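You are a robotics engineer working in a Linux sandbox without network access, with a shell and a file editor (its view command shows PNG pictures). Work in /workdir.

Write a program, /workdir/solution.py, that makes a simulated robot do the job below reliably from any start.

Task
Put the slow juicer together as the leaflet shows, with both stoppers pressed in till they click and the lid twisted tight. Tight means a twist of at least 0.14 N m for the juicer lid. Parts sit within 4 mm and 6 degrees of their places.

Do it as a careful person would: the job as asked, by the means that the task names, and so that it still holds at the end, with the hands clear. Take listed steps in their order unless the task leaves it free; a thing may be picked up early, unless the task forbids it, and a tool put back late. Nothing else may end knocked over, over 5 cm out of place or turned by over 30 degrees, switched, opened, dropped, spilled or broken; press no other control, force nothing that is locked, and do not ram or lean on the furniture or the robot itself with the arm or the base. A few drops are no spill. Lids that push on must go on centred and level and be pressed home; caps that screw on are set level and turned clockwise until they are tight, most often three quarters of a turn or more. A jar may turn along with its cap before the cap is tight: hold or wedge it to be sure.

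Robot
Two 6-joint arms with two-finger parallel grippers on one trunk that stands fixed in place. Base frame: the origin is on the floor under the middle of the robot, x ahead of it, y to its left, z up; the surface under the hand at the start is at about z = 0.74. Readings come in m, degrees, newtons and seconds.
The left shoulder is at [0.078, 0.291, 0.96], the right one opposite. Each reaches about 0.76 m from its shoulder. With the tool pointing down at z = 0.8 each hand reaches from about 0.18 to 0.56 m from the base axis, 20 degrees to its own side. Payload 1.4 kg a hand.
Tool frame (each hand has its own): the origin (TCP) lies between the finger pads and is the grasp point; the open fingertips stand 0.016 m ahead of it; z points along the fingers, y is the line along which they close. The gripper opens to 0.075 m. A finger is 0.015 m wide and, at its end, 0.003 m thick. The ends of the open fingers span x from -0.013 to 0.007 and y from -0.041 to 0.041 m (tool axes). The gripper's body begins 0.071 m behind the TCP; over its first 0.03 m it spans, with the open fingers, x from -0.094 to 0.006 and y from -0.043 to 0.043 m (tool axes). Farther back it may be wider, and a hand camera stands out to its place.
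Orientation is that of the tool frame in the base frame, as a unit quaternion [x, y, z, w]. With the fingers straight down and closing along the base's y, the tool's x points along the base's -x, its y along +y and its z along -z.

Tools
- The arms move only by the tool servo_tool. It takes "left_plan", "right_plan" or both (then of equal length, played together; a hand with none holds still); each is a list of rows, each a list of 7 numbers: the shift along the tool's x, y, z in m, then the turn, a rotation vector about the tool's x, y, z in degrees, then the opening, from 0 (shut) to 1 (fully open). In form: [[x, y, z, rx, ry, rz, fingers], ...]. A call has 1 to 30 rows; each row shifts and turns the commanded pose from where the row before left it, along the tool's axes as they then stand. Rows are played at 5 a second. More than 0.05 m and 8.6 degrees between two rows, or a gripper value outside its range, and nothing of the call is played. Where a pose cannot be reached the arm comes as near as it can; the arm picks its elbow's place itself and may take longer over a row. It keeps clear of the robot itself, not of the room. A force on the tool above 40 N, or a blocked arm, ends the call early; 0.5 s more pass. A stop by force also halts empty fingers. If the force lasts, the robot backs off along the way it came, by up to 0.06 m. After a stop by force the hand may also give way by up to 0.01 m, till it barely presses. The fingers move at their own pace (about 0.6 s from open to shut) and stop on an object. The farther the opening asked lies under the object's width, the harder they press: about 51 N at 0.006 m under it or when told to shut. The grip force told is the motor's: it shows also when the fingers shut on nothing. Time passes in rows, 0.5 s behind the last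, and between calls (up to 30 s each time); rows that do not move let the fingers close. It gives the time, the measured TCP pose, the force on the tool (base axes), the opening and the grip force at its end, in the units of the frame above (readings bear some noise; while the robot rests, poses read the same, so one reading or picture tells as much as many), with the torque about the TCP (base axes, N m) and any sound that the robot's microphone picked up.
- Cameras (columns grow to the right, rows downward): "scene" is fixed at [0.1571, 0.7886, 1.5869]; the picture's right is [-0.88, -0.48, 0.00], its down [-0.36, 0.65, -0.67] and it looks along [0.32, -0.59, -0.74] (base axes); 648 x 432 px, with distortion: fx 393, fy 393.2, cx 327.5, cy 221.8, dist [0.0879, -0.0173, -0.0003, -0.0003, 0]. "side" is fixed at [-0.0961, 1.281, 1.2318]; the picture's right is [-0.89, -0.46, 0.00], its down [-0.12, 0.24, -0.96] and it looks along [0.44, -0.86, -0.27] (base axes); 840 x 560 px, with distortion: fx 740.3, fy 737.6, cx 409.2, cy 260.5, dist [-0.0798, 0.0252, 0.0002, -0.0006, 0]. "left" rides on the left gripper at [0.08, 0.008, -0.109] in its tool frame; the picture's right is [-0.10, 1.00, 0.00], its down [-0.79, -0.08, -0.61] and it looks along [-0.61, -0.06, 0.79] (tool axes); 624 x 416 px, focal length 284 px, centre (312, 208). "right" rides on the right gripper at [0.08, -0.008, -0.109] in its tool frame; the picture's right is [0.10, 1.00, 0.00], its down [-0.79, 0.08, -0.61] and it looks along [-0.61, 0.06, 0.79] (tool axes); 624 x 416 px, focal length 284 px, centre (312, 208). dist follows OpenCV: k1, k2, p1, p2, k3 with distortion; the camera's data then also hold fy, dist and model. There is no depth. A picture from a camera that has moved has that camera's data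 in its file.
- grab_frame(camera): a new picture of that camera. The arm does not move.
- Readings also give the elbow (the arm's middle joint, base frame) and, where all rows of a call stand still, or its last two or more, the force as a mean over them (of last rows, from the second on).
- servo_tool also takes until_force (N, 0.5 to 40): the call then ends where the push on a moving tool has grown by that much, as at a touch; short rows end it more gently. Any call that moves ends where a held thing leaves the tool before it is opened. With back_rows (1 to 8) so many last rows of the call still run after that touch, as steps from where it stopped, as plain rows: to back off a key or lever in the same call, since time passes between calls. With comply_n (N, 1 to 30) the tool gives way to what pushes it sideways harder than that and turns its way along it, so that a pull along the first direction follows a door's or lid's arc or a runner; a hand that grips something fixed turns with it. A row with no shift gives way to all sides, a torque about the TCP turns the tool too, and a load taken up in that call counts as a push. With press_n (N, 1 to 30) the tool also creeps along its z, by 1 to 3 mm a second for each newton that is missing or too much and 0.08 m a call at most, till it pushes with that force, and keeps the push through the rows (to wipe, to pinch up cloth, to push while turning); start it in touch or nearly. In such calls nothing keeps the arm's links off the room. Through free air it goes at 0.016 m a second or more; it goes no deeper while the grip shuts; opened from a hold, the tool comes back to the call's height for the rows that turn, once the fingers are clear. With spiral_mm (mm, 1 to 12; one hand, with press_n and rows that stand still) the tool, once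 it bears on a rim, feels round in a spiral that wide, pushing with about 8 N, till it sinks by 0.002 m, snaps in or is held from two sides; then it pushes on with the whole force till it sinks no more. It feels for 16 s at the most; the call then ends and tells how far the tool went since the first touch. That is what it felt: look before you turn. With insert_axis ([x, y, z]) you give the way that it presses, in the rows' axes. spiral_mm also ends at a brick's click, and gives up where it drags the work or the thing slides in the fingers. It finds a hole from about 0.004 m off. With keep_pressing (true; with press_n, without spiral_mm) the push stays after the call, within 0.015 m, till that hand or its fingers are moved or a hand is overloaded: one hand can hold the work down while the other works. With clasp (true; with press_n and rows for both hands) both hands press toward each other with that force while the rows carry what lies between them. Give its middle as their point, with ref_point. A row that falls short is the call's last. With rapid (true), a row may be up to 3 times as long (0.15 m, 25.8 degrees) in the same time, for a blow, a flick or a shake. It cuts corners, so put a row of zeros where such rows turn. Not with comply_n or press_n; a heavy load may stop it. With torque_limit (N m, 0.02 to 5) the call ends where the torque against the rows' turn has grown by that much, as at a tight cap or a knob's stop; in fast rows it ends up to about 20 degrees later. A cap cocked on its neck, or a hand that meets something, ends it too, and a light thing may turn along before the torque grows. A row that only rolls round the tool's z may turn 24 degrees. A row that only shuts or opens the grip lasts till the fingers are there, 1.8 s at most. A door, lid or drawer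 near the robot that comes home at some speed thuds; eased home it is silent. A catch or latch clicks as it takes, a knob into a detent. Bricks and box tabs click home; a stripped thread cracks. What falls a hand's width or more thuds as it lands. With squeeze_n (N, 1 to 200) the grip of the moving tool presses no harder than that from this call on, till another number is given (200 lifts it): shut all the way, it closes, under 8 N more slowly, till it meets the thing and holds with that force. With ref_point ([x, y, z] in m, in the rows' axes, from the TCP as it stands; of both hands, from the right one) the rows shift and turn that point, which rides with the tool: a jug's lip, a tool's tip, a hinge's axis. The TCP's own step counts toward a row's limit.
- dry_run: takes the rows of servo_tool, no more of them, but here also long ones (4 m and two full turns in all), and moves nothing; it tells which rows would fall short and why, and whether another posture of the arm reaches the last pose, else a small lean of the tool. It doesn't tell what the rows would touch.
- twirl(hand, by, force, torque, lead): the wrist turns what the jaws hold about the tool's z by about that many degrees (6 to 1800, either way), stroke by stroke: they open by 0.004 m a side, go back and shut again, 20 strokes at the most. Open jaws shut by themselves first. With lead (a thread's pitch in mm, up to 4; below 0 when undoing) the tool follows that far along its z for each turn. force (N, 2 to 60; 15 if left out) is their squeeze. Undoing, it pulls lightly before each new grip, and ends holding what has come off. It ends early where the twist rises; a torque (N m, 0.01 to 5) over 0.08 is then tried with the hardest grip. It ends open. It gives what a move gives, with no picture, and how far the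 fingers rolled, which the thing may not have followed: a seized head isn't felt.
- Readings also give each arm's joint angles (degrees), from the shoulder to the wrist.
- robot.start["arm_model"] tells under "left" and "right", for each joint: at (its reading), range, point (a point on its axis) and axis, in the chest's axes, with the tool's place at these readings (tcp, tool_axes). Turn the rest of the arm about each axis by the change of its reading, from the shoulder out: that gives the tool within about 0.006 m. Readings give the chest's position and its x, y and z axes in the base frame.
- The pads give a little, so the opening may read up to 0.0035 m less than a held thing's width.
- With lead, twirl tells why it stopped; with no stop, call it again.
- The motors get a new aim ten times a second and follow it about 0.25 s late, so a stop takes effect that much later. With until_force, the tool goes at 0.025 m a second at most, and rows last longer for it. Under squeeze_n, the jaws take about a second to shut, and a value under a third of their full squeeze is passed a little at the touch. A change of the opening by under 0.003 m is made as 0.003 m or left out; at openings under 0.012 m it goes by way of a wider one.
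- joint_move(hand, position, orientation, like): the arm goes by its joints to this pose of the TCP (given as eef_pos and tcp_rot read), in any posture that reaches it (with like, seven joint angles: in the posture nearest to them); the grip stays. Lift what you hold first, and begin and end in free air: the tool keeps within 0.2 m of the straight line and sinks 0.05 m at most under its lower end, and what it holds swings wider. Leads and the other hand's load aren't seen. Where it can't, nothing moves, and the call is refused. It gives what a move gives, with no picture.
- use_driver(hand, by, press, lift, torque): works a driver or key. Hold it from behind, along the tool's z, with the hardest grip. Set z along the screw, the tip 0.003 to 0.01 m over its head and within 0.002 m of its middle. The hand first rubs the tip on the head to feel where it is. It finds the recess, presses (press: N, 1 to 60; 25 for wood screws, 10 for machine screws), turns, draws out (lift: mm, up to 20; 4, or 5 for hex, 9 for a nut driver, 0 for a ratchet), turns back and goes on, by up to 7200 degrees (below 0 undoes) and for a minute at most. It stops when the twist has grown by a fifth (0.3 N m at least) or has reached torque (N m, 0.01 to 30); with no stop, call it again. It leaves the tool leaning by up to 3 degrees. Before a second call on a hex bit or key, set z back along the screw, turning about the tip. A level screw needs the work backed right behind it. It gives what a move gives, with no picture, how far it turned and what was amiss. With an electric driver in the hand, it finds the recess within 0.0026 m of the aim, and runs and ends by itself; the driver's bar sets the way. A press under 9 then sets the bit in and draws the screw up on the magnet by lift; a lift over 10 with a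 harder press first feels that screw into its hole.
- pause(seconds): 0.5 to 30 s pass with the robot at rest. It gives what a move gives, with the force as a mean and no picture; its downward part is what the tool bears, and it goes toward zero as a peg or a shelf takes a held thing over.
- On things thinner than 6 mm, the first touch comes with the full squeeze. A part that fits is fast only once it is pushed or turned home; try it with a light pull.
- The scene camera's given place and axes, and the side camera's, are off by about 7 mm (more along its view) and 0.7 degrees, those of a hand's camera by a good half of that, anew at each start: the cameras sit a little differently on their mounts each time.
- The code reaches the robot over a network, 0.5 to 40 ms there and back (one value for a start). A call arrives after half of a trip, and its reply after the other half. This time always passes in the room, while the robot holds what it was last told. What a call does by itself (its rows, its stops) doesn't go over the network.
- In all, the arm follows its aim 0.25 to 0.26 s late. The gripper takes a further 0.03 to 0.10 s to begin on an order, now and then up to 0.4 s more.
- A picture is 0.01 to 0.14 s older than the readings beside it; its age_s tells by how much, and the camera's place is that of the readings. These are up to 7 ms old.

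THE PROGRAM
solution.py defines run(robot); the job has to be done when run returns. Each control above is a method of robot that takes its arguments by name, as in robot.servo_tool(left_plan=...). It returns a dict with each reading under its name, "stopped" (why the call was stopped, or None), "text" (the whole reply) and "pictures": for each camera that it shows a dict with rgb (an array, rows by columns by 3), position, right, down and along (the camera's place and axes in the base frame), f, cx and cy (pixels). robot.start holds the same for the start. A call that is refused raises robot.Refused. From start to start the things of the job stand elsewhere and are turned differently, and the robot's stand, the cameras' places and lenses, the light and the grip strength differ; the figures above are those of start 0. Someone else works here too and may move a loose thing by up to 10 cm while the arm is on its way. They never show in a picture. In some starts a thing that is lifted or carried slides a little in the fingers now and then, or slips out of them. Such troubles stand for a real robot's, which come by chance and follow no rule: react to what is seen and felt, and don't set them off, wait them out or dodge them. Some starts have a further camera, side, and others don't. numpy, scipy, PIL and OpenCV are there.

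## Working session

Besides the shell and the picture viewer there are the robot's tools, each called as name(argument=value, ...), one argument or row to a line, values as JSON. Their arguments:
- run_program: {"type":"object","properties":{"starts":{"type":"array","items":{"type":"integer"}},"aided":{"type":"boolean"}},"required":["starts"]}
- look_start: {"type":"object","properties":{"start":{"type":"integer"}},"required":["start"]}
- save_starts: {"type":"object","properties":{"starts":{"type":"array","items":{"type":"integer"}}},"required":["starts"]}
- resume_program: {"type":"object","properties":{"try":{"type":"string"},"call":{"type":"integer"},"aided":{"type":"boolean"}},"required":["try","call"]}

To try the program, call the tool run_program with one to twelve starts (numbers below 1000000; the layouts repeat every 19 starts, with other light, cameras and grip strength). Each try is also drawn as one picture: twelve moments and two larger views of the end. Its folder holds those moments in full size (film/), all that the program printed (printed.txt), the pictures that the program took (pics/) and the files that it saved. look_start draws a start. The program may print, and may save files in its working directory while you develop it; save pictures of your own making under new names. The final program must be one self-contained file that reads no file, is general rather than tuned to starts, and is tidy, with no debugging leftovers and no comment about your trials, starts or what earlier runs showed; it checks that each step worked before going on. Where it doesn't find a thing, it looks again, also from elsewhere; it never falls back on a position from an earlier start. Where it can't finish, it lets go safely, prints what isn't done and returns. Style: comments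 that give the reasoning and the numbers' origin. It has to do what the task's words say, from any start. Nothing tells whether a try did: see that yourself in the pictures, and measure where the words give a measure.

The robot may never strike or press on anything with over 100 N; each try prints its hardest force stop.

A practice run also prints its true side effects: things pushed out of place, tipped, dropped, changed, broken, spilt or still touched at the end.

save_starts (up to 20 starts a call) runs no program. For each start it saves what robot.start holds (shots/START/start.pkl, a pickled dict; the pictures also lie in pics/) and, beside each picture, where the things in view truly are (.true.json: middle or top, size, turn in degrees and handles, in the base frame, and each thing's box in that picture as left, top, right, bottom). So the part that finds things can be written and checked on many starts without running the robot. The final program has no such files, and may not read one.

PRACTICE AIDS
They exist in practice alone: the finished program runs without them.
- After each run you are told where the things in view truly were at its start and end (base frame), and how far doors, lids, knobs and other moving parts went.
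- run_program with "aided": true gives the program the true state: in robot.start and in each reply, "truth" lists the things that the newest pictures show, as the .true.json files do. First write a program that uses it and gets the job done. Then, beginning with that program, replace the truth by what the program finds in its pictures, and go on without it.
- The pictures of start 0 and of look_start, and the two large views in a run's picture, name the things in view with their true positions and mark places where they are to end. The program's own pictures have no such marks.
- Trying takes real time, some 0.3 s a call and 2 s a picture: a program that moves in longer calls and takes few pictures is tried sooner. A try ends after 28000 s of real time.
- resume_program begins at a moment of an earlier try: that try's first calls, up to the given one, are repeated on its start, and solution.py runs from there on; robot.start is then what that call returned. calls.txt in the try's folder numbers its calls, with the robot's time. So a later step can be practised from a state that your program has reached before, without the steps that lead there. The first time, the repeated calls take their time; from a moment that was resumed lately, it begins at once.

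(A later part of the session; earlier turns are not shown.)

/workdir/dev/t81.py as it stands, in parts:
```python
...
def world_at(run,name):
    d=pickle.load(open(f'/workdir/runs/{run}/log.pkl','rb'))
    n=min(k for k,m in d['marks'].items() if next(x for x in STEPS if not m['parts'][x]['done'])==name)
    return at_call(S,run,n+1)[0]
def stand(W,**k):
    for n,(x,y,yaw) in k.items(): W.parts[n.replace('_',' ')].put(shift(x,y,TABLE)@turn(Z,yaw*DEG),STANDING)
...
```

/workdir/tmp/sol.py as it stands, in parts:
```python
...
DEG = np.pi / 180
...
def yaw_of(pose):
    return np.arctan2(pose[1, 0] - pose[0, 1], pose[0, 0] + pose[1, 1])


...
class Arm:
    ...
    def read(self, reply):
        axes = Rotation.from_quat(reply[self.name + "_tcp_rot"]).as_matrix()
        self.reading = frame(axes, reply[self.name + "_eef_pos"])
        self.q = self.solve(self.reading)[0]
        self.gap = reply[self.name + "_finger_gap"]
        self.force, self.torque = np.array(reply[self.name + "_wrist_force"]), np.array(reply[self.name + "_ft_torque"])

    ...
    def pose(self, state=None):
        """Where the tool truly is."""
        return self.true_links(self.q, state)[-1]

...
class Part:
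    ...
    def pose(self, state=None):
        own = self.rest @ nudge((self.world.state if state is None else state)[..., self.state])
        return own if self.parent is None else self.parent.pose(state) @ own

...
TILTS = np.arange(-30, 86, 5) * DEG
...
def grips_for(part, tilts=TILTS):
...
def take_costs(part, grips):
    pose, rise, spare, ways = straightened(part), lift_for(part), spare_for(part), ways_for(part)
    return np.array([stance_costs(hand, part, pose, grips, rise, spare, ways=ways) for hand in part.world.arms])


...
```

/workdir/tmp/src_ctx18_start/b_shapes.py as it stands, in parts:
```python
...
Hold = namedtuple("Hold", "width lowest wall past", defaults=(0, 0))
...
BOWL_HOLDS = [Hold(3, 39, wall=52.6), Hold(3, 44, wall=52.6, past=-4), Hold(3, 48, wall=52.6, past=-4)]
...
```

View /workdir/tmp/a.png

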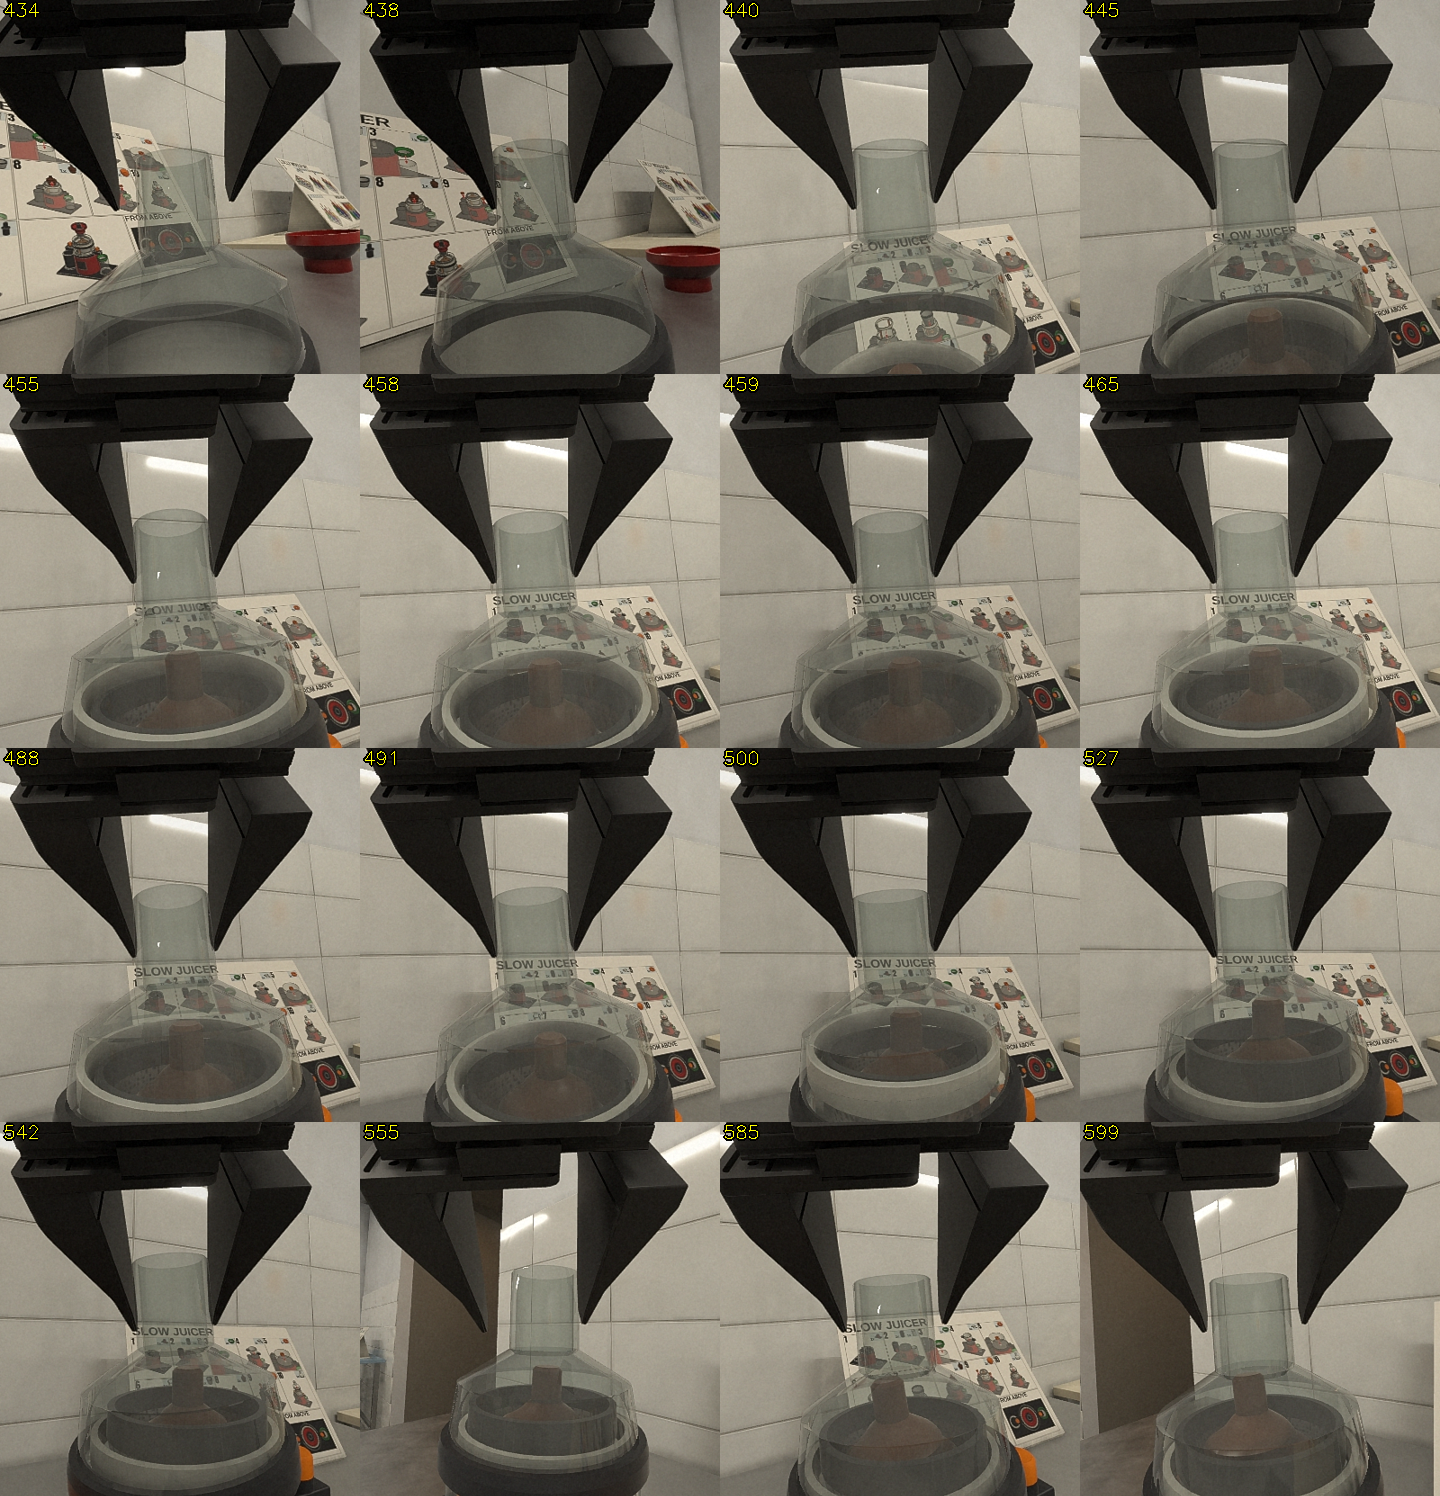

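```bash
cd /workdir; ls; cmp solution.py tmp/final_f.py && echo same; grep -n "BOWL_HOLDS" -A8 src/b_shapes.py | head -40; cat dev/t108.py
```

```text
dev
pics
runs
shots
solution.py
src
start0
tmp
truthlib.py
same
240:BOWL_HOLDS = [Hold(3, 39, wall=52.6), Hold(3, 44, wall=52.6, past=-4), Hold(3, 48, wall=52.6, past=-4)]
241-SEAL_HOLDS = [Hold(24.5, 1, past=1), Hold(24.5, 2.5, past=2)]
242-RING_HOLDS = [Hold(4, 11.5, wall=29.4)]  # the low rings on the base's tray
243-STOPPER_HOLDS = [Hold(23.4, 9.5), Hold(23.4, 10.5, past=4)]  # 3 mm over the collar, which would take the push
244-
245-# One step of the leaflet, in mm. The part ends on a support, at (x, z) in that one's axes. On its way down it has
246-# to be over everything at "over" and centred at "entry" above that seat; at "rest" it stops unless it is pushed or
247-# turned. Its turn on the seat counts up to "period" degrees. The squeeze is in N.
248-Step = namedtuple("Step", "support x z over entry rest period squeeze holds")
--
253:    "bowl": Step("base", 0, 125, 32, 32, 0, 360, 40, BOWL_HOLDS),
254-    "seal": Step("base", 0, 129, 55, 29, 23, 10, 3, SEAL_HOLDS),  # more squeeze would press it oval
255-    "cage": Step("bowl", 0, 4, 55, 55, 0, 180, 30, [Hold(4, 56.5, wall=47.3)]),
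256-    "screen": Step("bowl", 0, 4, 66, 29, 0, 10, 30, [Hold(3.7, 69.5, wall=41.1)]),  # the fingers open over the cage
257-    "auger": Step("base", 0, 137, 70, 21, 15, 10, 40, [Hold(17.6, 71)]),
258-    "pulp stopper": Step("bowl", -79.9, 21.3, 6.3, 6.3, 2, 10, 40, STOPPER_HOLDS),
259-    "juice stopper": Step("bowl", 79.9, 21.3, 6.3, 6.3, 2, 10, 40, STOPPER_HOLDS),
260-    "lid": Step("bowl", 0, 50, 50, 20, 4, 10, 30, [Hold(42.4, 78)]),
261-    "hopper": Step("lid", 0, 90, 15, 15, 0, 10, 30, [Hold(3.7, 34.5, wall=40.4)]),
exec(open('/workdir/dev/t81.py').read().split("if __name__")[0])
W=world_at('068_start203','bowl');p=W.parts['bowl'];print(p.pose()[:3,3],yaw_of(p.pose())/DEG)
hand=W.arms[0]
def count(T=TILTS): return int(np.isfinite(take_costs(p,grips_for(p,T))).sum())
for x in .8,.807,.815,.825:
  for cg in (.482,.232,115),(0.513,0.305,115),(.3,0,0):
    stand(W,cage=cg,bowl=(x,.211,78));r=[]
    for f in range(6): p.failures=f;p.cramped=max(f-1,0);r.append(count())
    print(x,cg,r)
p.failures=0;p.cramped=0
stand(W,cage=(.3,0,0),bowl=(.812,.211,78))
T=np.arange(55,91,2.5)*DEG;grips=grips_for(p,T)
tools = p.pose() @ turn(Z, HEADINGS) @ np.array([grip.tool for grip in grips])[:, None]
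q,room=hand.joints_for(tools);g,h=np.nonzero(room>-6)
c=hand.clearance(q[g,h],0.021,skip=[p],later=True);own=hand.clearance(q[g,h],0.021,later=True)
r2=hand.joints_for(raised(tools[g,h],.04))[1]
for i in np.argsort(-np.minimum(c*1000,room[g,h]/DEG*1.5))[:16]:
    print('hold',g[i]//len(T),'tilt',round(T[g[i]%len(T)]/DEG,1),'head',(h[i]*10+78)%360,'room %.1f up %.1f clear %.1f own %.1f'%(room[g[i],h[i]]/DEG,r2[i]/DEG,c[i]*1000,own[i]*1000))
```

```bash
cd /workdir; grep -n "def stance_costs" -A75 src/*.py | cut -d- -f3- | head -150; wc -l src/*.py
```

```text
src/g_plan.py:40:def stance_costs(hand, part, pose, grips, rise, spare, any_yaw=False, ways=(backed_off, raised)):
    """Cost of taking or leaving the part at this pose, for each grip and heading; infinite where it can't be.

    The hand has to fit there open by spare a side, to back off, and to rise with the part. It had better have
    room to spare, a straight wrist and a camera that sees the part."""
    if part is hand.world.parts["seal"] and pose[Z, 3] > TABLE + 0.1:
        pose = raised(pose, 6 * MM)  # on the last bit down into the bowl, the fingers may brush its rim
    itself = [] if any_yaw else [(part.shape, pose)]
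    costs = np.full((len(grips), len(HEADINGS)), np.inf)
    tools = pose @ turn(Z, HEADINGS) @ np.array([grip.tool for grip in grips])[:, None]
    widths = np.array([grip.width for grip in grips])
    for grip in {grip.width: grip for grip in grips}.values():
        g, h = np.nonzero((widths == grip.width)[:, None] & (hand.joints_for(tools)[1] > 0))
        room, gap = np.full(len(g), np.inf), np.full(len(g), np.inf)
        moves = [(False, distance * MM) for distance in (0, 12, 28, 50)]
        moves += [(True, height) for height in np.linspace(rise, 0, int(rise / 0.03) + 1, endpoint=False)]
        for loaded, distance in moves:
            if not len(g):
                break
            q, joint_room = hand.joints_for(ways[loaded](tools[g, h], distance))
            if loaded:
                free = hand.clearance(q, grip.width, skip=[part], later=True)
            else:
                free = hand.clearance(q, opening_for(grip, spare), skip=[part], extra=itself, later=True)
            room, gap = np.minimum(room, joint_room), np.minimum(gap, free)
            keep = (room > 0) & (gap > 1 * MM)
            g, h, room, gap = g[keep], h[keep], room[keep], gap[keep]
        swivel = hand.joints_for(tools[g, h])[0][:, 4:] - [np.pi / 2, 0]
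        middle = apply(pose, apply(grip.tool, PAD) * [0, 0, 1])
        blind = hand.world.hidden(middle, (tools[g, h] @ hand.mount)[:, :3, 3], part)
        costs[g, h] = 3 * np.exp(-room / (4 * DEG)) + 6 * np.exp(-gap / (2.5 * MM))
        costs[g, h] += 0.3 * (swivel ** 2).sum(1) + 3 * blind
    return costs


def seat_of(part):
    """The part's final pose. Only base and bowl have a yaw that counts."""
    support = part.world.parts[part.step.support]
    seat = support.pose() @ shift(part.step.x * MM, 0, part.step.z * MM)
    if part.name == "sieve" and support.done:  # it has more play than its cup, and can take up half of that one's
        seat = shift(*-offset_of(support)[:2] / 2) @ seat
    return seat


def offset_of(part):
    """Where the part's foot is from its seat, in the room's axes."""
    return part.pose()[:3, 3] - seat_of(part)[:3, 3]


def lift_for(part):
    """How far the part has to go straight up to be free."""
    offset = offset_of(part)
    return max(0.04, (part.step.over + 15) * MM - offset[Z]) if norm(offset[:2]) < 0.04 else 0.04


def spare_for(part):
    """How far the open fingers stay off a part that they are to take; less where there is little room."""
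    return (4 if part.cramped else 5 if norm(offset_of(part)[:2]) < 0.02 else 9) * MM


def ways_for(part):
    """How the hand comes to a part, and how it leaves with it.

    Close behind something tall it can't come at a slant, and by the slab's edge it can't rise. So where no grip has
    fitted, every other try goes straight down and up, or by the slab in and out."""
    if part.cramped % 2 == 0:
        return backed_off, raised
    by_slab = apply(part.pose(), part.shape.skin)[:, X].min() < SHAPES["stand"].corners[:, X].max() + 15 * MM
    return (drawn_out, drawn_out) if by_slab else (raised, raised)


def stuck(part):
    """Whether the part is centred on its seat and may be partly pushed or screwed on."""
    if lean_of(part.pose()) >= STICKING.get(part.name, 0) * DEG:
        return False
    offset = offset_of(part)
   117 src/a_math.py
   270 src/b_shapes.py
   160 src/c_arm.py
   220 src/d_vision.py
   217 src/e_world.py
   214 src/e_xfind.py
   246 src/f_hand.py
   249 src/g_plan.py
   158 src/h_look.py
   269 src/i_job.py
   114 src/j_base.py
   130 src/k_run.py
  2364 total
```

```bash
cd /workdir; sed -n 1,40p src/g_plan.py; sed -n 115,249p src/g_plan.py; sed -n 225,243p src/b_shapes.py; grep -n '"bowl"' src/b_shapes.py
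```

```text
# ---------------------------------------------------------------------------
# Choosing hand and grip. The arms are short for this table, so most grips have to be tilted.
# ---------------------------------------------------------------------------

TILTS = np.arange(-30, 86, 5) * DEG
HEADINGS = np.arange(0, 360, 10) * DEG
PAD, PAD_RADIUS = np.array([-2, 0, 9]) * MM, 7.5 * MM  # the largest circle on a fingertip, in tool axes
Grip = namedtuple("Grip", "tool width cost")  # the tool's pose in the part's axes, at heading 0


def has_fallen(part):
    return lean_of(part.pose()) > 20 * DEG


def grips_for(part, tilts=TILTS):
    holds = part.step.holds if part.step else RING_HOLDS
    if has_fallen(part):
        holds = holds + FALLEN_HOLDS.get(part.name, [])
    # After a failure, grips between the grid's angles and dearer ones get their chance.
    grips, random = [], np.random.default_rng(part.failures)
    twist, tip = random.uniform(-1, 1, 2) * [5 * DEG, 2.5 * DEG] * (part.failures > 0)
    for rank, (width, lowest, wall, past) in enumerate(np.array(holds) * MM):
        for offset in sorted({-wall, wall}):
            for tilt in tilts + tip:
                height = lowest + PAD_RADIUS * (abs(np.cos(tilt)) + abs(np.sin(tilt)))
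                if abs(tilt) > 90 * DEG:  # the part's top may be on the table
                    height = min(height, part.shape.height - 11 * MM)
                tool = turn(Z, twist) @ tool_at(past, offset, height, 0, tilt) @ shift(*-PAD)
                # At about 25 degrees the camera has a good view of both the part and what lies below it.
                cost = rank + ((tilt - 25 * DEG) / (40 * DEG)) ** 2
                grips.append(Grip(tool, width, cost + random.uniform(0, min(1.5 * part.failures, 4))))
    return grips


def opening_for(grip, spare):
    return min(grip.width + 2 * spare, FULL_GAP)


def stance_costs(hand, part, pose, grips, rise, spare, any_yaw=False, ways=(backed_off, raised)):
    offset = offset_of(part)
    return norm(offset[:2]) < 4 * MM and offset[Z] < (part.step.rest + 4) * MM


def straightened(part):
    """The pose that the hand goes by. It doesn't copy a stuck part's lean: in the bowl there is no room for that."""
    pose = part.pose()
    return shift(*pose[:3, 3]) @ turn(Z, yaw_of(pose)) if stuck(part) else pose


def free_spots(part, count):
    """Places on the table where the part has room, those first that both hands reach well."""
    world, spots = part.world, []
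    outlines = [footprint(apply(pose, shape.skin)) for shape, pose in world.things(part)] + world.reserved
    for x in np.arange(0.22, 0.66, 0.02):
        for y in np.arange(-0.56, 0.57, 0.02):
            room = min(-cv2.pointPolygonTest(outline, (x, y), True) for outline in outlines) - part.shape.radius
            if room > 12 * MM and cv2.pointPolygonTest(world.table, (x, y), True) > 0.5 * part.shape.radius:
                awkward = sorted(abs(norm(hand.shoulder[:2] - (x, y)) - 0.4) for hand in world.arms)
                spots.append((awkward[0] + 0.5 * awkward[1] - 2 * min(room, 0.06), x, y))
    chosen = []
    for _, *spot in sorted(spots):
        if len(chosen) < count and all(norm(np.subtract(spot, other)) > 0.05 for other in chosen):
            chosen.append(spot)
    return [shift(*spot, TABLE) @ turn(Z, yaw_of(seat_of(part))) for spot in chosen]


class Carry(namedtuple("Carry", "cost hand grip heading yaw spot aside", defaults=[(0, 0)])):
    """Taking a part at a heading in its own axes, and leaving it turned by yaw on a spot, or else on its seat."""

    def grasp(self, part):
        return straightened(part) @ turn(Z, self.heading) @ self.grip.tool

    def goal(self, part):
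        return shift(*self.aside) @ (seat_of(part) if self.spot is None else self.spot) @ turn(Z, self.yaw)

    def height(self, part):
        return part.pose()[Z, 3] - self.goal(part)[Z, 3]

    def tool(self, part, height):
        """The tool's pose that puts the part, as it now lies in the hand, this far over the goal."""
        return raised(self.goal(part), height) @ inv(part.pose()) @ self.hand.pose()


def carries(part, grips, takes, leaves, spot=None):
    """The cheapest carry for each yaw, given each hand's stance costs at the two ends."""
    best, own = [], np.array([[grip.cost] for grip in grips])
    for k, yaw in enumerate(HEADINGS):
        total = own + np.array(takes) + np.roll(leaves, -k, -1)
        a, g, h = np.unravel_index(total.argmin(), total.shape)
        best.append(Carry(total[a, g, h], part.world.arms[a], grips[g], HEADINGS[h], yaw, spot))
    return best


def cheapest(options):
    if not options:
        raise NoWay("there is no room")
    return min(options, key=lambda option: option.cost)


def take_costs(part, grips):
    pose, rise, spare, ways = straightened(part), lift_for(part), spare_for(part), ways_for(part)
    return np.array([stance_costs(hand, part, pose, grips, rise, spare, ways=ways) for hand in part.world.arms])


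def seat_costs(part, grips):
    rise = (part.step.over + 15) * MM
    return np.array([stance_costs(hand, part, seat_of(part), grips, rise, 5 * MM) for hand in part.world.arms])


def plan_carry(part):
    """The carry to the seat or, if there is no good one, to a spot from which there is."""
    grips, hands, stride = grips_for(part), part.world.arms, part.step.period // 10
    here, seat = take_costs(part, grips), seat_costs(part, grips)
    if part.name in TWISTED:  # the more headings a grip has on the seat, the fewer strokes it takes
        seat += 20 / np.maximum(np.isfinite(seat).sum(-1, keepdims=True) - 1, 0.1)
    # A part that is taken as it lies is less well known in the hand, so it had better be stood on the table first.
    best = cheapest(carries(part, grips, here, seat + 20 * has_fallen(part))[::stride])
    own = np.array([[grip.cost] for grip in grips])
    second_carry = 3  # what one more carry is worth, in the units of the stance costs
    if stuck(part) or np.isfinite(best.cost) and best.cost < (own + here).min() + (own + seat).min() + second_carry:
        return best
    for spot in free_spots(part, 10):
        there = [stance_costs(hand, part, spot, grips, 0.04, 9 * MM, any_yaw=True) for hand in hands]
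        onward = np.array([carry.cost for carry in carries(part, grips, there, seat)])
        for k, carry in enumerate(carries(part, grips, here, there, spot)):
            best = cheapest([best, carry._replace(cost=carry.cost + np.roll(onward, k)[::stride].min() + second_carry)])
    return plan_tumble(part) if has_fallen(part) and np.isinf(best.cost) else best


def plan_tumble(part):
    """For a fallen part that the usual tilts can't set up: a carry that can, or that lays it so that one can."""
    grips, options = grips_for(part, np.arange(-175, 180, 10) * DEG), []

    def costs(pose):
        return np.array([stance_costs(hand, part, pose, grips, 0.04, 9 * MM) for hand in part.world.arms])

    here = take_costs(part, grips)
    stances = [pose for pose in part.shape.falls if lean_of(pose) < 160 * DEG]
    stances = sorted(stances, key=lean_of)[:2] + [part.shape.level]
    for count, upright in enumerate(free_spots(part, 8) if np.isfinite(here).any() else ()):
        if count > 1 and np.isfinite(cheapest(options).cost):
            break
        standing = costs(upright)
        options += carries(part, grips, here, standing, upright)
        setting_up = np.array([[grip.cost] for grip in grips]) + standing.min(-1, keepdims=True)
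        for stance, angle in product(stances, HEADINGS[::6]):
            spot = upright @ turn(Z, angle) @ stance
            there = costs(spot)
            carry = cheapest(carries(part, grips, here, there, spot)[::1 if len(part.shape.yaws) == 1 else 18])
            # From upside down it may take a second such carry.
            again = 30 if lean_of(stance) < lean_of(part.pose()) - 20 * DEG else np.inf
            options.append(carry._replace(cost=carry.cost + min((there + setting_up).min(), again) + 20))
    return cheapest(options)


def plan_aside(part):
    """The carry to any free spot."""
    grips, hands = grips_for(part), part.world.arms
    here, options = take_costs(part, grips), []
    for spot in free_spots(part, 4):
        there = [stance_costs(hand, part, spot, grips, 0.04, 9 * MM, any_yaw=True) for hand in hands]
        options += carries(part, grips, here, there, spot)
    return cheapest(options)


def plan_way_out(part, carry, origin):
    """The carry that leaves a held part on the table, with the grip as it is."""
    grip = carry.grip._replace(tool=inv(part.pose()) @ carry.hand.pose())
    spots = free_spots(part, 10) + [origin] * bool(abs(origin[Z, 3] - TABLE) < 2 * MM and lean_of(origin) < 2 * DEG)
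    costs = np.array([stance_costs(carry.hand, part, spot, [grip], 0.04, 5 * MM)[0] for spot in spots])
    if not np.isfinite(costs).any():
        raise NoWay(f"there is no place to put the {part.name} down")
    s, h = np.unravel_index(costs.argmin(), costs.shape)
    return carry._replace(spot=spots[s], yaw=HEADINGS[h])
        "stand": (Shape(margin=20).box(BLACK, (-85, 155), (-435, 435), (58, 130))
                  .box(BLACK, (-85, -15), (-35, 35), (130, 900))),
    }


SHAPES = make_shapes()


# A way to hold a part, in mm: the width between the pads, the height of the fingertips' lowest point, the radius of
# the wall that is pinched (0: across the whole part) and how far the pads go past the part's middle.
Hold = namedtuple("Hold", "width lowest wall past", defaults=(0, 0))
# Of several holds the first is the surest; the later ones are for the end of the reach or for tight places.
CUP_HOLDS = [Hold(56.5, 63), Hold(3, 70, wall=26.8), Hold(56.5, 70, past=-4), Hold(3, 76.5, wall=26.8),
             Hold(56.5, 77, past=-3)]
SIEVE_HOLDS = [Hold(57.6, 15), Hold(57.6, 15.5, past=-4)]
BOWL_HOLDS = [Hold(3, 39, wall=52.6), Hold(3, 44, wall=52.6, past=-4), Hold(3, 48, wall=52.6, past=-4)]
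SEAL_HOLDS = [Hold(24.5, 1, past=1), Hold(24.5, 2.5, past=2)]
RING_HOLDS = [Hold(4, 11.5, wall=29.4)]  # the low rings on the base's tray
STOPPER_HOLDS = [Hold(23.4, 9.5), Hold(23.4, 10.5, past=4)]  # 3 mm over the collar, which would take the push
201:        "base": base, "bowl": bowl, "cage": cage, "pulp cup": cup(BLACK), "juice cup": cup(CLEAR),
253:    "bowl": Step("base", 0, 125, 32, 32, 0, 360, 40, BOWL_HOLDS),
255:    "cage": Step("bowl", 0, 4, 55, 55, 0, 180, 30, [Hold(4, 56.5, wall=47.3)]),
256:    "screen": Step("bowl", 0, 4, 66, 29, 0, 10, 30, [Hold(3.7, 69.5, wall=41.1)]),  # the fingers open over the cage
258:    "pulp stopper": Step("bowl", -79.9, 21.3, 6.3, 6.3, 2, 10, 40, STOPPER_HOLDS),
259:    "juice stopper": Step("bowl", 79.9, 21.3, 6.3, 6.3, 2, 10, 40, STOPPER_HOLDS),
260:    "lid": Step("bowl", 0, 50, 50, 20, 4, 10, 30, [Hold(42.4, 78)]),
```

```bash
cd /workdir; cat src/k_run.py; cat src/i_job.py
```

```text
# ---------------------------------------------------------------------------
# The job.
# ---------------------------------------------------------------------------

def seated(part):
    """The task allows 4 mm and 6 degrees; the rest is for what the pictures may be off."""
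    pose = inv(seat_of(part)) @ part.pose()
    twist = abs(wrap(yaw_of(pose), part.step.period * DEG)) * (part.step.period >= 180)
    # The auger comes to lie right on the seal, so a seal with an edge that isn't quite down is worth another push.
    edge = pose[Z, 3] + part.shape.radius * lean_of(pose)
    proud = part.name == "seal" and edge > (1.2 + 0.3 * part.failures) * MM
    askew = twist > (2.5 + 0.5 * part.failures) * DEG  # tightening the lid turns the cage on by up to 3 degrees
    return norm(pose[:3, 3]) < 3.5 * MM and max(lean_of(pose), twist) < 5 * DEG and not (proud or askew)


def judge(part):
    """Notes whether a part that has just been seen is in its place. From then on it goes along with its support."""
    if part.name not in FELT and seated(part):
        part.done = True
        if part.parent is None:
            part.put(part.pose(), SEATED, part.world.parts[part.step.support])


def move(part, carry):
    """One carry, to the seat or to another place on the table."""
    origin = part.pose()
    take(part, carry)
    try:
        if stuck(part):
            finish(part, carry._replace(yaw=yaw_of(inv(seat_of(part)) @ part.pose())))
        else:
            bring(part, carry)
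    except Lost:
        raise
    except Trouble:
        part.failures += 1
        if part.parent is carry.hand and not stuck(part):
            carry = plan_way_out(part, carry, origin)
            bring(part, carry)
    let_go(part, carry)
    carry.hand.back_off(50 * MM)
    if carry.spot is not None and (part.failures > 1 or has_fallen(part)):  # it may not lie the way it seems to
        relocate(part)
    elif not part.done:
        inspect(carry.hand, part)
        judge(part)
        part.failures += carry.spot is None and not part.done


def release(hand, lower):
    """Gets rid of the load after all else has failed; if it is still held, only once it rests on something."""
    part = hand.load
    with suppress(Trouble):
        if lower:
            height = apply(part.pose(), part.shape.skin)[:, Z].min() - TABLE
            descend(part, Carry(0, hand, None, 0, 0, raised(part.pose(), -height)), 0)
    part.put(part.pose(), IN_HAND)
    hand.load = None
    hand.fingers(min(hand.gap + 10 * MM, FULL_GAP))


def stances_without(part, other):
    """In how many ways the part could be taken if the other weren't there."""
    rest, other.rest = other.rest, raised(other.rest, -1)
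    count = np.isfinite(take_costs(part, grips_for(part))).sum()
    other.rest = rest
    return count


def make_room(part):
    """Moves the loose part aside that is most in the arm's way, or else one that is near enough to hinder."""
    world, skin = part.world, apply(part.pose(), part.shape.skin)
    stances = np.isfinite(take_costs(part, grips_for(part))).sum()
    ranks = {other: (stances - stances_without(part, other), other.shape.distance(apply(inv(other.pose()), skin)).min())
             for other in world.known_parts() if other.step and other.parent is None and other is not part}
    if ranks and min(ranks.values()) < (0, 0.04):
        shoulder = min((hand.shoulder for hand in world.arms), key=lambda place: norm(place - skin[0]))
        # The lane from the shoulder to the part has to stay free; the wrist swings out by about 8 cm.
        world.reserved = [footprint(np.vstack([np.vstack([skin, shoulder]) + (0, y, 0) for y in (-0.08, 0.08)]))]
        with suppress(Trouble):
            persist(min(ranks, key=ranks.get), plan_aside, 2)
        world.reserved = []


def persist(part, plan, tries=12):
    """Carries a part by that plan till it is in its place, or aside. Mishaps that may repeat count as failures."""
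    for _ in range(tries):
        before = part.pose()
        try:
            move(part, plan(part))
            if plan is plan_aside:
                return
        except Trouble as trouble:
            holders = [hand for hand in part.world.arms if hand.load]
            for hand in holders:
                release(hand, not isinstance(trouble, Lost))
            doubted = part.failures % 4 == 3  # after so many, the part may not lie the way it seems to
            if holders or doubted or isinstance(trouble, Lost) and not spotted(part):
                relocate(part)
            elif not isinstance(trouble, Lost):
                with suppress(Trouble):
                    moved_parts(part.world)
            part.failures += not holders and norm((part.pose() - before)[:3, 3]) < 0.01
            judge(part)
            if isinstance(trouble, NoWay) and plan is not plan_aside and part.failures > 1:
                make_room(part)
                part.cramped += 1
        if part.done:
            return
    raise Trouble(f"the {part.name} doesn't get into its place")


def plan_first(part):
    """As long as the base is bare it can be drawn nearer, also when someone has just moved it away."""
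    bring_within_reach(part.world)
    return plan_carry(part)


def run(robot):
    world = World(robot)
    try:
        survey(world)
        for number, name in enumerate(STEPS):
            persist(world.parts[name], plan_carry if number else plan_first)
    except Trouble as trouble:
        print(f"Giving up, as {trouble}. Not done:", ", ".join(name for name in STEPS if not world.parts[name].done))
    for hand in world.arms:
        with suppress(Trouble):
            go_to(hand, *PARKED)

# ---------------------------------------------------------------------------
# Taking, carrying and leaving a part.
# ---------------------------------------------------------------------------

# How far a part may shift as the fingers shut or open, and between two looks on its seat.
IN_HAND, SEATED = spread(1.5, 1.5, 1.5, 1.5), spread(1, 1, 1, 1)


def confirm(hand, part):
    """Updates a standing part's pose from the hand's camera, which may also show that it has gone."""
    fit = hand.look(part)
    if fit.support > 15 and not fit.good and fit.quality < 0.38:  # any edges at all: a bare place gives up to 0.31
        raise Lost(f"the {part.name} isn't where it was")


def confirm_turn(hand, cage):
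    """From afar the cage's thin bars hardly show, and its rings fit at any turn. So all turns are tried from near."""
    before, view = cage.pose(), cage.world.view(hand.name)
    find(cage, [view], [(0, before @ turn(Z, yaw * DEG)) for yaw in range(-80, 81, 20)], SURE)
    cage.known = True
    if abs(yaw_of(inv(before) @ cage.pose())) > 10 * DEG:
        raise Trouble("the cage has been turned")


def inspect(hand, part):
    """Finds how a part has come to rest, from other sides if the hand's first picture shows too little of it."""
    world, others = part.world, look_round(part, part.pose(), 0.14, 3)
    fits = (world.study(view, part) for view in chain([world.view(hand.name)], others))
    wanted = 3 if part.name == "juice cup" else 1  # one picture leaves the clear cup's range in doubt by 4 mm
    if not list(islice((fit for fit in fits if fit.good and fit.support > 20), wanted)):
        raise Lost(f"the {part.name} isn't where it was put")


def confirm_held(hand, part):
    """Updates a held part's pose. It may have slid a good way, or out of the fingers."""
    if hand.gap < NO_GAP:
        raise Dropped(f"the {part.name} isn't in the fingers")
    if not hand.look(part).good:
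        hand.world.fit_part(hand.world.view(hand.name), part, 7)


def approach(part, carry, spare):
    """Brings the open hand to where it is to grip."""
    hand, (way, _) = carry.hand, ways_for(part)
    if not np.isfinite(carry.cost):
        raise NoWay(f"no hand can take the {part.name} to its place")
    go_to(hand.other, *PARKED)
    hand.opening = opening_for(carry.grip, spare)
    hand.travel(hand.joints_for(way(carry.grasp(part), 50 * MM))[0])
    # Someone may move the part up to the last moment, so there is a look before each move and before the grip.
    confirm(hand, part)
    check_table(hand)
    if part.name == "cage":
        confirm_turn(hand, part)
    for distances in (24,), (9, 0):
        for distance in distances:
            hand.steer(way(carry.grasp(part), distance * MM))
        confirm(hand, part)
    if hand.line_up(carry.grasp(part), 1.5 * MM) > 4 * MM:
        raise Trouble(f"the {hand.name} hand doesn't get to the {part.name}")


def shut_on(part, carry, squeeze):
    hand, opening = carry.hand, carry.hand.opening
    with suppress(Trouble):  # stopped or not, the gap tells whether the part is held
        hand.fingers(0, squeeze_n=squeeze)
        if hand.gap > carry.grip.width + 3 * MM:  # a light squeeze can't drag the fingertips over the table
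            hand.slide(raised(carry.grasp(part), 1.5 * MM))
    if hand.gap < NO_GAP or not -4 * MM < hand.gap - carry.grip.width < 5 * MM:  # the pads give by up to 3.5 mm
        hand.fingers(opening)
        raise Lost(f"the fingers have missed the {part.name}")


def take(part, carry):
    hand = carry.hand
    approach(part, carry, spare_for(part))
    shut_on(part, carry, part.step.squeeze)
    part.put(part.pose(), IN_HAND, hand)
    hand.load = part


def descend(part, carry, rest):
    """Lowers the held part to that height over its goal. False if it is held up sooner.

    The force reading is mostly friction, so a touch is told by the tool staying behind. In steps of 6 mm the
    soft arm then presses with some 10 N."""
    start, end = carry.height(part), rest - 1.5 * MM
    for height in np.linspace(start, end, int(np.ceil(abs(start - end) / (6 * MM))) + 1)[1:]:
        carry.hand.slide(carry.tool(part, height))
        if carry.height(part) > height + 4 * MM:
            carry.hand.wiggle()
            if carry.height(part) > height + 4 * MM:
                break
    confirm_held(carry.hand, part)
    return carry.height(part) < rest + 2.5 * MM and lean_of(inv(carry.goal(part)) @ straightened(part)) < 8 * DEG


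# Where a part is tried if it is held up on a rim, in mm ahead of and beside where its seat is seen.
# The fits leave up to 2 mm across the camera's view and twice that along it.
TRIES = [(0, 0)] + sorted(((0.9 * i, 1.8 * j) for i in range(-6, 7) for j in (-1, 0, 1) if (i + j) % 2 == 0),
                          key=lambda place: np.hypot(place[0] / 2, place[1]))[:15]


def bring(part, carry):
    """Lifts the held part, carries it to its goal and lowers it there; on its seat, also pushes or turns it home."""
    hand, step = carry.hand, part.step
    over, entry, rest = np.array([step.over, step.entry, step.rest] if carry.spot is None else [20, 3, 0]) * MM
    hand.back_off(lift_for(part), ways_for(part)[1])
    part.cramped = 0
    confirm_held(hand, part)
    hand.travel(hand.joints_for(carry.tool(part, over + 15 * MM))[0])
    confirm_held(hand, part)
    check_table(hand)
    hand.steer(carry.tool(part, entry + 11 * MM))
    pushes = 0
    for ahead, beside in np.array(TRIES) * MM:
        x, y = hand.pose()[:2, Y]
        attempt = carry._replace(aside=(ahead * y + beside * x, beside * y - ahead * x))
        hand.steer(attempt.tool(part, entry + 7 * MM))
        confirm_held(hand, part)
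        if hand.line_up(attempt.tool(part, entry + 3 * MM), 1 * MM, level=True) > 5 * MM:
            break  # something holds the hand off
        if not descend(part, attempt, rest):
            entry = min(entry, carry.height(part))
            part.world.shake()
        elif carry.spot is not None or finish(part, carry):
            return
        else:
            pushes += 1
        hand.back_off(6 * MM, raised)
        if pushes == 3:  # then the grip is more likely at fault than the place
            break
    raise Trouble(f"the {part.name} doesn't go down")


def let_go(part, carry):
    hand, pose = carry.hand, part.pose()
    hand.relax()
    hand.fingers(opening_for(carry.grip, 5 * MM))
    hand.load = None
    if carry.spot is None:
        part.world.shake()
        lean = max(1.5, 1 * MM / part.shape.ball()[1] / DEG)  # on a small part, a millimetre is several degrees
        part.put(pose, spread(1.5, 2.5, lean, 1.5), part.world.parts[part.step.support], SEATED)
    elif lean_of(carry.spot) > 20 * DEG:
        part.put(pose, 3 * LYING, play=LYING)
    else:
        part.put(shift(*pose[:2, 3], TABLE) @ turn(Z, yaw_of(pose)), spread(2, 0.15, 0.15, 2), play=STANDING)


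# ---------------------------------------------------------------------------
# The parts that need more than setting down.
# ---------------------------------------------------------------------------

def push_seal_home(part, carry):
    """The seal is tight all the way down the shaft. Pushed off its middle it cocks, so it stays in the grip."""
    hand = carry.hand
    hand.fingers(0, squeeze_n=30)
    if hand.gap < 22 * MM:  # it is squashed flat unless it is on the shaft
        hand.fingers(0, squeeze_n=part.step.squeeze)
        return False
    part.put(straightened(part), IN_HAND, hand)  # from here on the shaft guides it
    for force in 6, 10, 14, 20, 26, 32:
        hand.slide(carry.tool(part, max(carry.height(part) - 8 * MM, 0)), pace=4 * MM, push=(0, 0, -force))
        if hand.force[Z] > 25:  # the most that a push fit takes
            break
    # In a lighter grip it can swivel between the pads, so that the push lays it flat on the bowl's floor.
    # The push is taken off meanwhile, as the tensed arm would jump if the grip gave. A third is left after each go.
    for _ in range(2):
        hand.relax()
    hand.fingers(0, squeeze_n=12)
    hand.slide(carry.tool(part, 0), pace=3 * MM, push=(0, 0, -force))
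    return True


def click_stopper(part, carry):
    """Pushed straight down, a spout tips the bowl from 11 N on. So the push leans toward the bowl's foot, and
    the sideways share comes first, as it has to take up the bowl's play."""
    world, hand = part.world, carry.hand
    clicks, inward = world.clicks, unit((world.parts["bowl"].pose() - seat_of(part))[:3, 3] * [1, 1, 0])
    for across, down in (8, 4), (10, 11), (11, 16), (13, 21), (16, 26), (19, 32):
        hand.slide(carry.tool(part, 0), pace=3 * MM, push=across * inward - [0, 0, down])
        part.done = world.clicks > clicks
        if part.done or norm(hand.force) > 30:
            break
    return part.done


def strokes(part, carry, stride, count):
    """Turns the held part clockwise under a light push and yields at each stride; regrips where the arm ends."""
    hand = carry.hand
    grasp = inv(shift(*part.pose()[:3, 3])) @ hand.pose()
    part.put(part.pose(), IN_HAND, part.world.parts[part.step.support])

    def tool(angle):
        return shift(*part.pose()[:3, 3]) @ turn(Z, -angle) @ grasp

    def farthest(angle, way):
        """The angle up to which the hand can turn that way, with some room left for new estimates."""
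        angles = angle + way * np.arange(2, 41) * 5 * DEG
        q, room = hand.joints_for(tool(angles))
        free = (room > 3 * DEG) & (hand.clearance(q, opening_for(carry.grip, 5 * MM)) > 1 * MM)
        return np.r_[angle, angles][np.cumprod(free).sum()]

    first = 0
    for _ in range(count):
        last = farthest(first, 1)
        angles = np.linspace(first, last, int(np.ceil((last - first) / stride)) + 1)
        for angle, advance in zip(angles, np.diff(angles, prepend=first)):
            hand.slide(tool(angle), push=(0, 0, -6))  # enough to keep the loose bowl from rocking
            part.turned += advance
            yield
        hand.relax()
        hand.fingers(opening_for(carry.grip, 5 * MM))
        first = farthest(last, -1)
        hand.play(hand.aim_for(tool(last + (first - last) * share)) for share in eased((last - first) / (5 * DEG)))
        hand.look(part)
        hand.line_up(tool(first), 1.5 * MM)
        hand.fingers(0, squeeze_n=part.step.squeeze)


def key_auger(part, carry):
    """The auger's socket is a hexagon: it drops onto the shaft once in 60 degrees."""
    hand, top = carry.hand, carry.hand.pose()[Z, 3]
    grasp = part.pose()[:3, 3] - hand.pose()[:3, 3]
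    for _ in strokes(part, carry, 7 * DEG, 4):
        if hand.pose()[Z, 3] < top - 4 * MM:
            part.put(raised(part.pose(), hand.pose()[Z, 3] + grasp[Z] - part.pose()[Z, 3]), IN_HAND, hand)
            carry = carry._replace(yaw=yaw_of(inv(seat_of(part)) @ part.pose()))
            descend(part, carry, 0)
            hand.slide(carry.tool(part, 0), push=(0, 0, -10))
            return True
    raise Trouble("the auger doesn't drop onto the shaft")


def tighten_lid(part, carry):
    """The thread runs at under 0.1 N m for half a turn and then ends hard.

    Beyond that the fingers slip on the chute and tip the bowl, hence the short strides and the stop at once."""
    hand, binding = carry.hand, 0
    for _ in strokes(part, carry, 8 * DEG, 10):
        twist = hand.torque + np.cross(hand.pose()[:3, 3] - part.pose()[:3, 3], hand.force)
        # The 0.14 N m asked for, and the joints' friction of up to 0.15 N m that the reading may include.
        hard = twist[Z] > 0.38
        if hard and part.turned > 135 * DEG:
            part.done = True
            return True
        binding = binding + 1 if hard else 0
        if binding == 3:
            raise Trouble("the lid binds before the end of its thread")
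    raise Trouble("the lid doesn't get tight")


FINISH = {"seal": push_seal_home, "auger": key_auger, "pulp stopper": click_stopper, "juice stopper": click_stopper,
          "lid": tighten_lid}
FELT = ("pulp stopper", "juice stopper", "lid")  # a picture can't tell that these are home


def finish(part, carry):
    """Pushes or turns a part home if it needs that. False if it doesn't go in here."""
    if part.name in FINISH:
        if not FINISH[part.name](part, carry):
            return False
        # Under such a load the arm bends by up to a centimetre, which its readings don't show.
        height = 0 if part.done else max(offset_of(part)[Z], 0)
        part.put(raised(seat_of(part), height), IN_HAND, carry.hand)
    return True
```

```bash
cd /workdir; grep -n "bowl = " -A8 src/b_shapes.py | head -30; grep -n "FALLEN_HOLDS" -B2 -A5 src/b_shapes.py; cat > dev/t109.py <<'EOF'
exec(open('/workdir/dev/t81.py').read().split("if __name__")[0])
W=world_at('068_start203','bowl');p=W.parts['bowl'];print(p.pose()[:3,3],yaw_of(p.pose())/DEG, p.shape.height)
def count(T=TILTS): return int(np.isfinite(take_costs(p,grips_for(p,T))).sum())
T=np.arange(50,86,5)*DEG
for extra in [Hold(3,48,52.6,-4),Hold(3,51,52.6,-4),Hold(3,48,52.0,-9),Hold(3,51,52.0,-9),Hold(3,48,51,-14),Hold(3,51,51,-14),Hold(3,50,52.6,-9),Hold(3,50,52.6,-14)]:
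  BOWL_HOLDS[:]=[extra]
  out=[]
  for x in .8,.807,.815,.825:
    stand(W,cage=(.482,.232,115),bowl=(x,.211,78));r=[]
    for f in range(7): p.failures=f;p.cramped=max(f-1,0);r.append(count(T))
    out.append((x,r))
  print(extra,out,flush=True)
EOF
timeout 200 python3 dev/t109.py
```

```text
189:    bowl = (Shape(yaws=range(0, 180, 10)).lathe(CLEAR, (54, 0), (54, 58), (51.2, 58))
190-            .lathe(CLEAR, (51.2, 58), (51.2, 3), (9, 3), sharp=False))
191-    cage = (Shape(yaws=range(0, 180, 20)).lathe(WHITE, (49.3, 53), (49.3, 66), (45.3, 66), (45.3, 53), (49.3, 53))
192-            .lathe(WHITE, (49.4, 0), (49.4, 7.8), (44.3, 7.8), (44.3, 0), (49.4, 0)))
193-    for side, spout in ((-1, 16.7), (1, 11.6)):
194-        base.lathe(BLACK, (31.4, 9.9), (31.4, 15.9), (27.4, 15.9), (27.4, 9.9), x=98.6 * side)
195-        base.notch((40 * side, 70 * side), (-spout - 2.5, spout + 2.5), (125.3, 140))
196-        bowl.box(BLACK, (53 * side, 99.4 * side), (-spout, spout), (0, 18.9))
197-        bowl.lathe(BLACK, (11.9, 18.9), (11.9, 27.3), (8.1, 27.3), (8.1, 18.9), x=79.9 * side)
263-}
264-# A part that has fallen over may also be taken by its body or its foot.
265:FALLEN_HOLDS = {"auger": [Hold(55, 32)], "pusher": [Hold(33.2, 25)], "hopper": [Hold(50, 1)],
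266-                "screen": [Hold(60, 1)], "cage": [Hold(5, -5, wall=46.9)], "lid": [Hold(3.9, -5, wall=56)],
267-                **dict.fromkeys(("pulp cup", "juice cup"), [Hold(54, 40), Hold(52, 16)])}
268-TWISTED = ("auger", "lid")
269-# Half way home and leaning by less than so many degrees, these can't simply be lifted off again.
270-STICKING = {"seal": 20, "lid": 6}
[0.8 0.2 0.7] 78.00198979517322 0.058
Hold(width=3, lowest=48, wall=52.6, past=-4) [(0.8, [6, 2, 0, 0, 0, 0, 0]), (0.807, [2, 0, 0, 0, 0, 0, 0]), (0.815, [0, 0, 0, 0, 0, 0, 0]), (0.825, [0, 0, 0, 0, 0, 0, 0])]
Hold(width=3, lowest=51, wall=52.6, past=-4) [(0.8, [6, 10, 5, 5, 6, 1, 5]), (0.807, [2, 6, 0, 0, 2, 0, 0]), (0.815, [0, 0, 0, 0, 0, 0, 0]), (0.825, [0, 0, 0, 0, 0, 0, 0])]
Hold(width=3, lowest=48, wall=52.0, past=-9) [(0.8, [0, 5, 0, 0, 0, 0, 0]), (0.807, [0, 0, 0, 0, 0, 0, 0]), (0.815, [0, 0, 0, 0, 0, 0, 0]), (0.825, [0, 0, 0, 0, 0, 0, 0])]
Hold(width=3, lowest=51, wall=52.0, past=-9) [(0.8, [8, 15, 0, 0, 0, 0, 0]), (0.807, [6, 7, 0, 0, 0, 0, 0]), (0.815, [0, 4, 0, 0, 0, 0, 0]), (0.825, [0, 0, 0, 0, 0, 0, 0])]
Hold(width=3, lowest=48, wall=51, past=-14) [(0.8, [0, 0, 0, 0, 0, 0, 0]), (0.807, [0, 0, 0, 0, 0, 0, 0]), (0.815, [0, 0, 0, 0, 0, 0, 0]), (0.825, [0, 0, 0, 0, 0, 0, 0])]
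Hold(width=3, lowest=51, wall=51, past=-14) [(0.8, [14, 16, 0, 0, 0, 0, 0]), (0.807, [6, 12, 0, 0, 0, 0, 0]), (0.815, [3, 6, 0, 0, 0, 0, 0]), (0.825, [0, 0, 0, 0, 0, 0, 0])]
Hold(width=3, lowest=50, wall=52.6, past=-9) [(0.8, [8, 11, 0, 0, 0, 0, 0]), (0.807, [6, 4, 0, 0, 0, 0, 0]), (0.815, [0, 2, 0, 0, 0, 0, 0]), (0.825, [0, 0, 0, 0, 0, 0, 0])]
Hold(width=3, lowest=50, wall=52.6, past=-14) [(0.8, [4, 6, 0, 0, 0, 0, 0]), (0.807, [0, 4, 0, 0, 0, 0, 0]), (0.815, [0, 0, 0, 0, 0, 0, 0]), (0.825, [0, 0, 0, 0, 0, 0, 0])]
```

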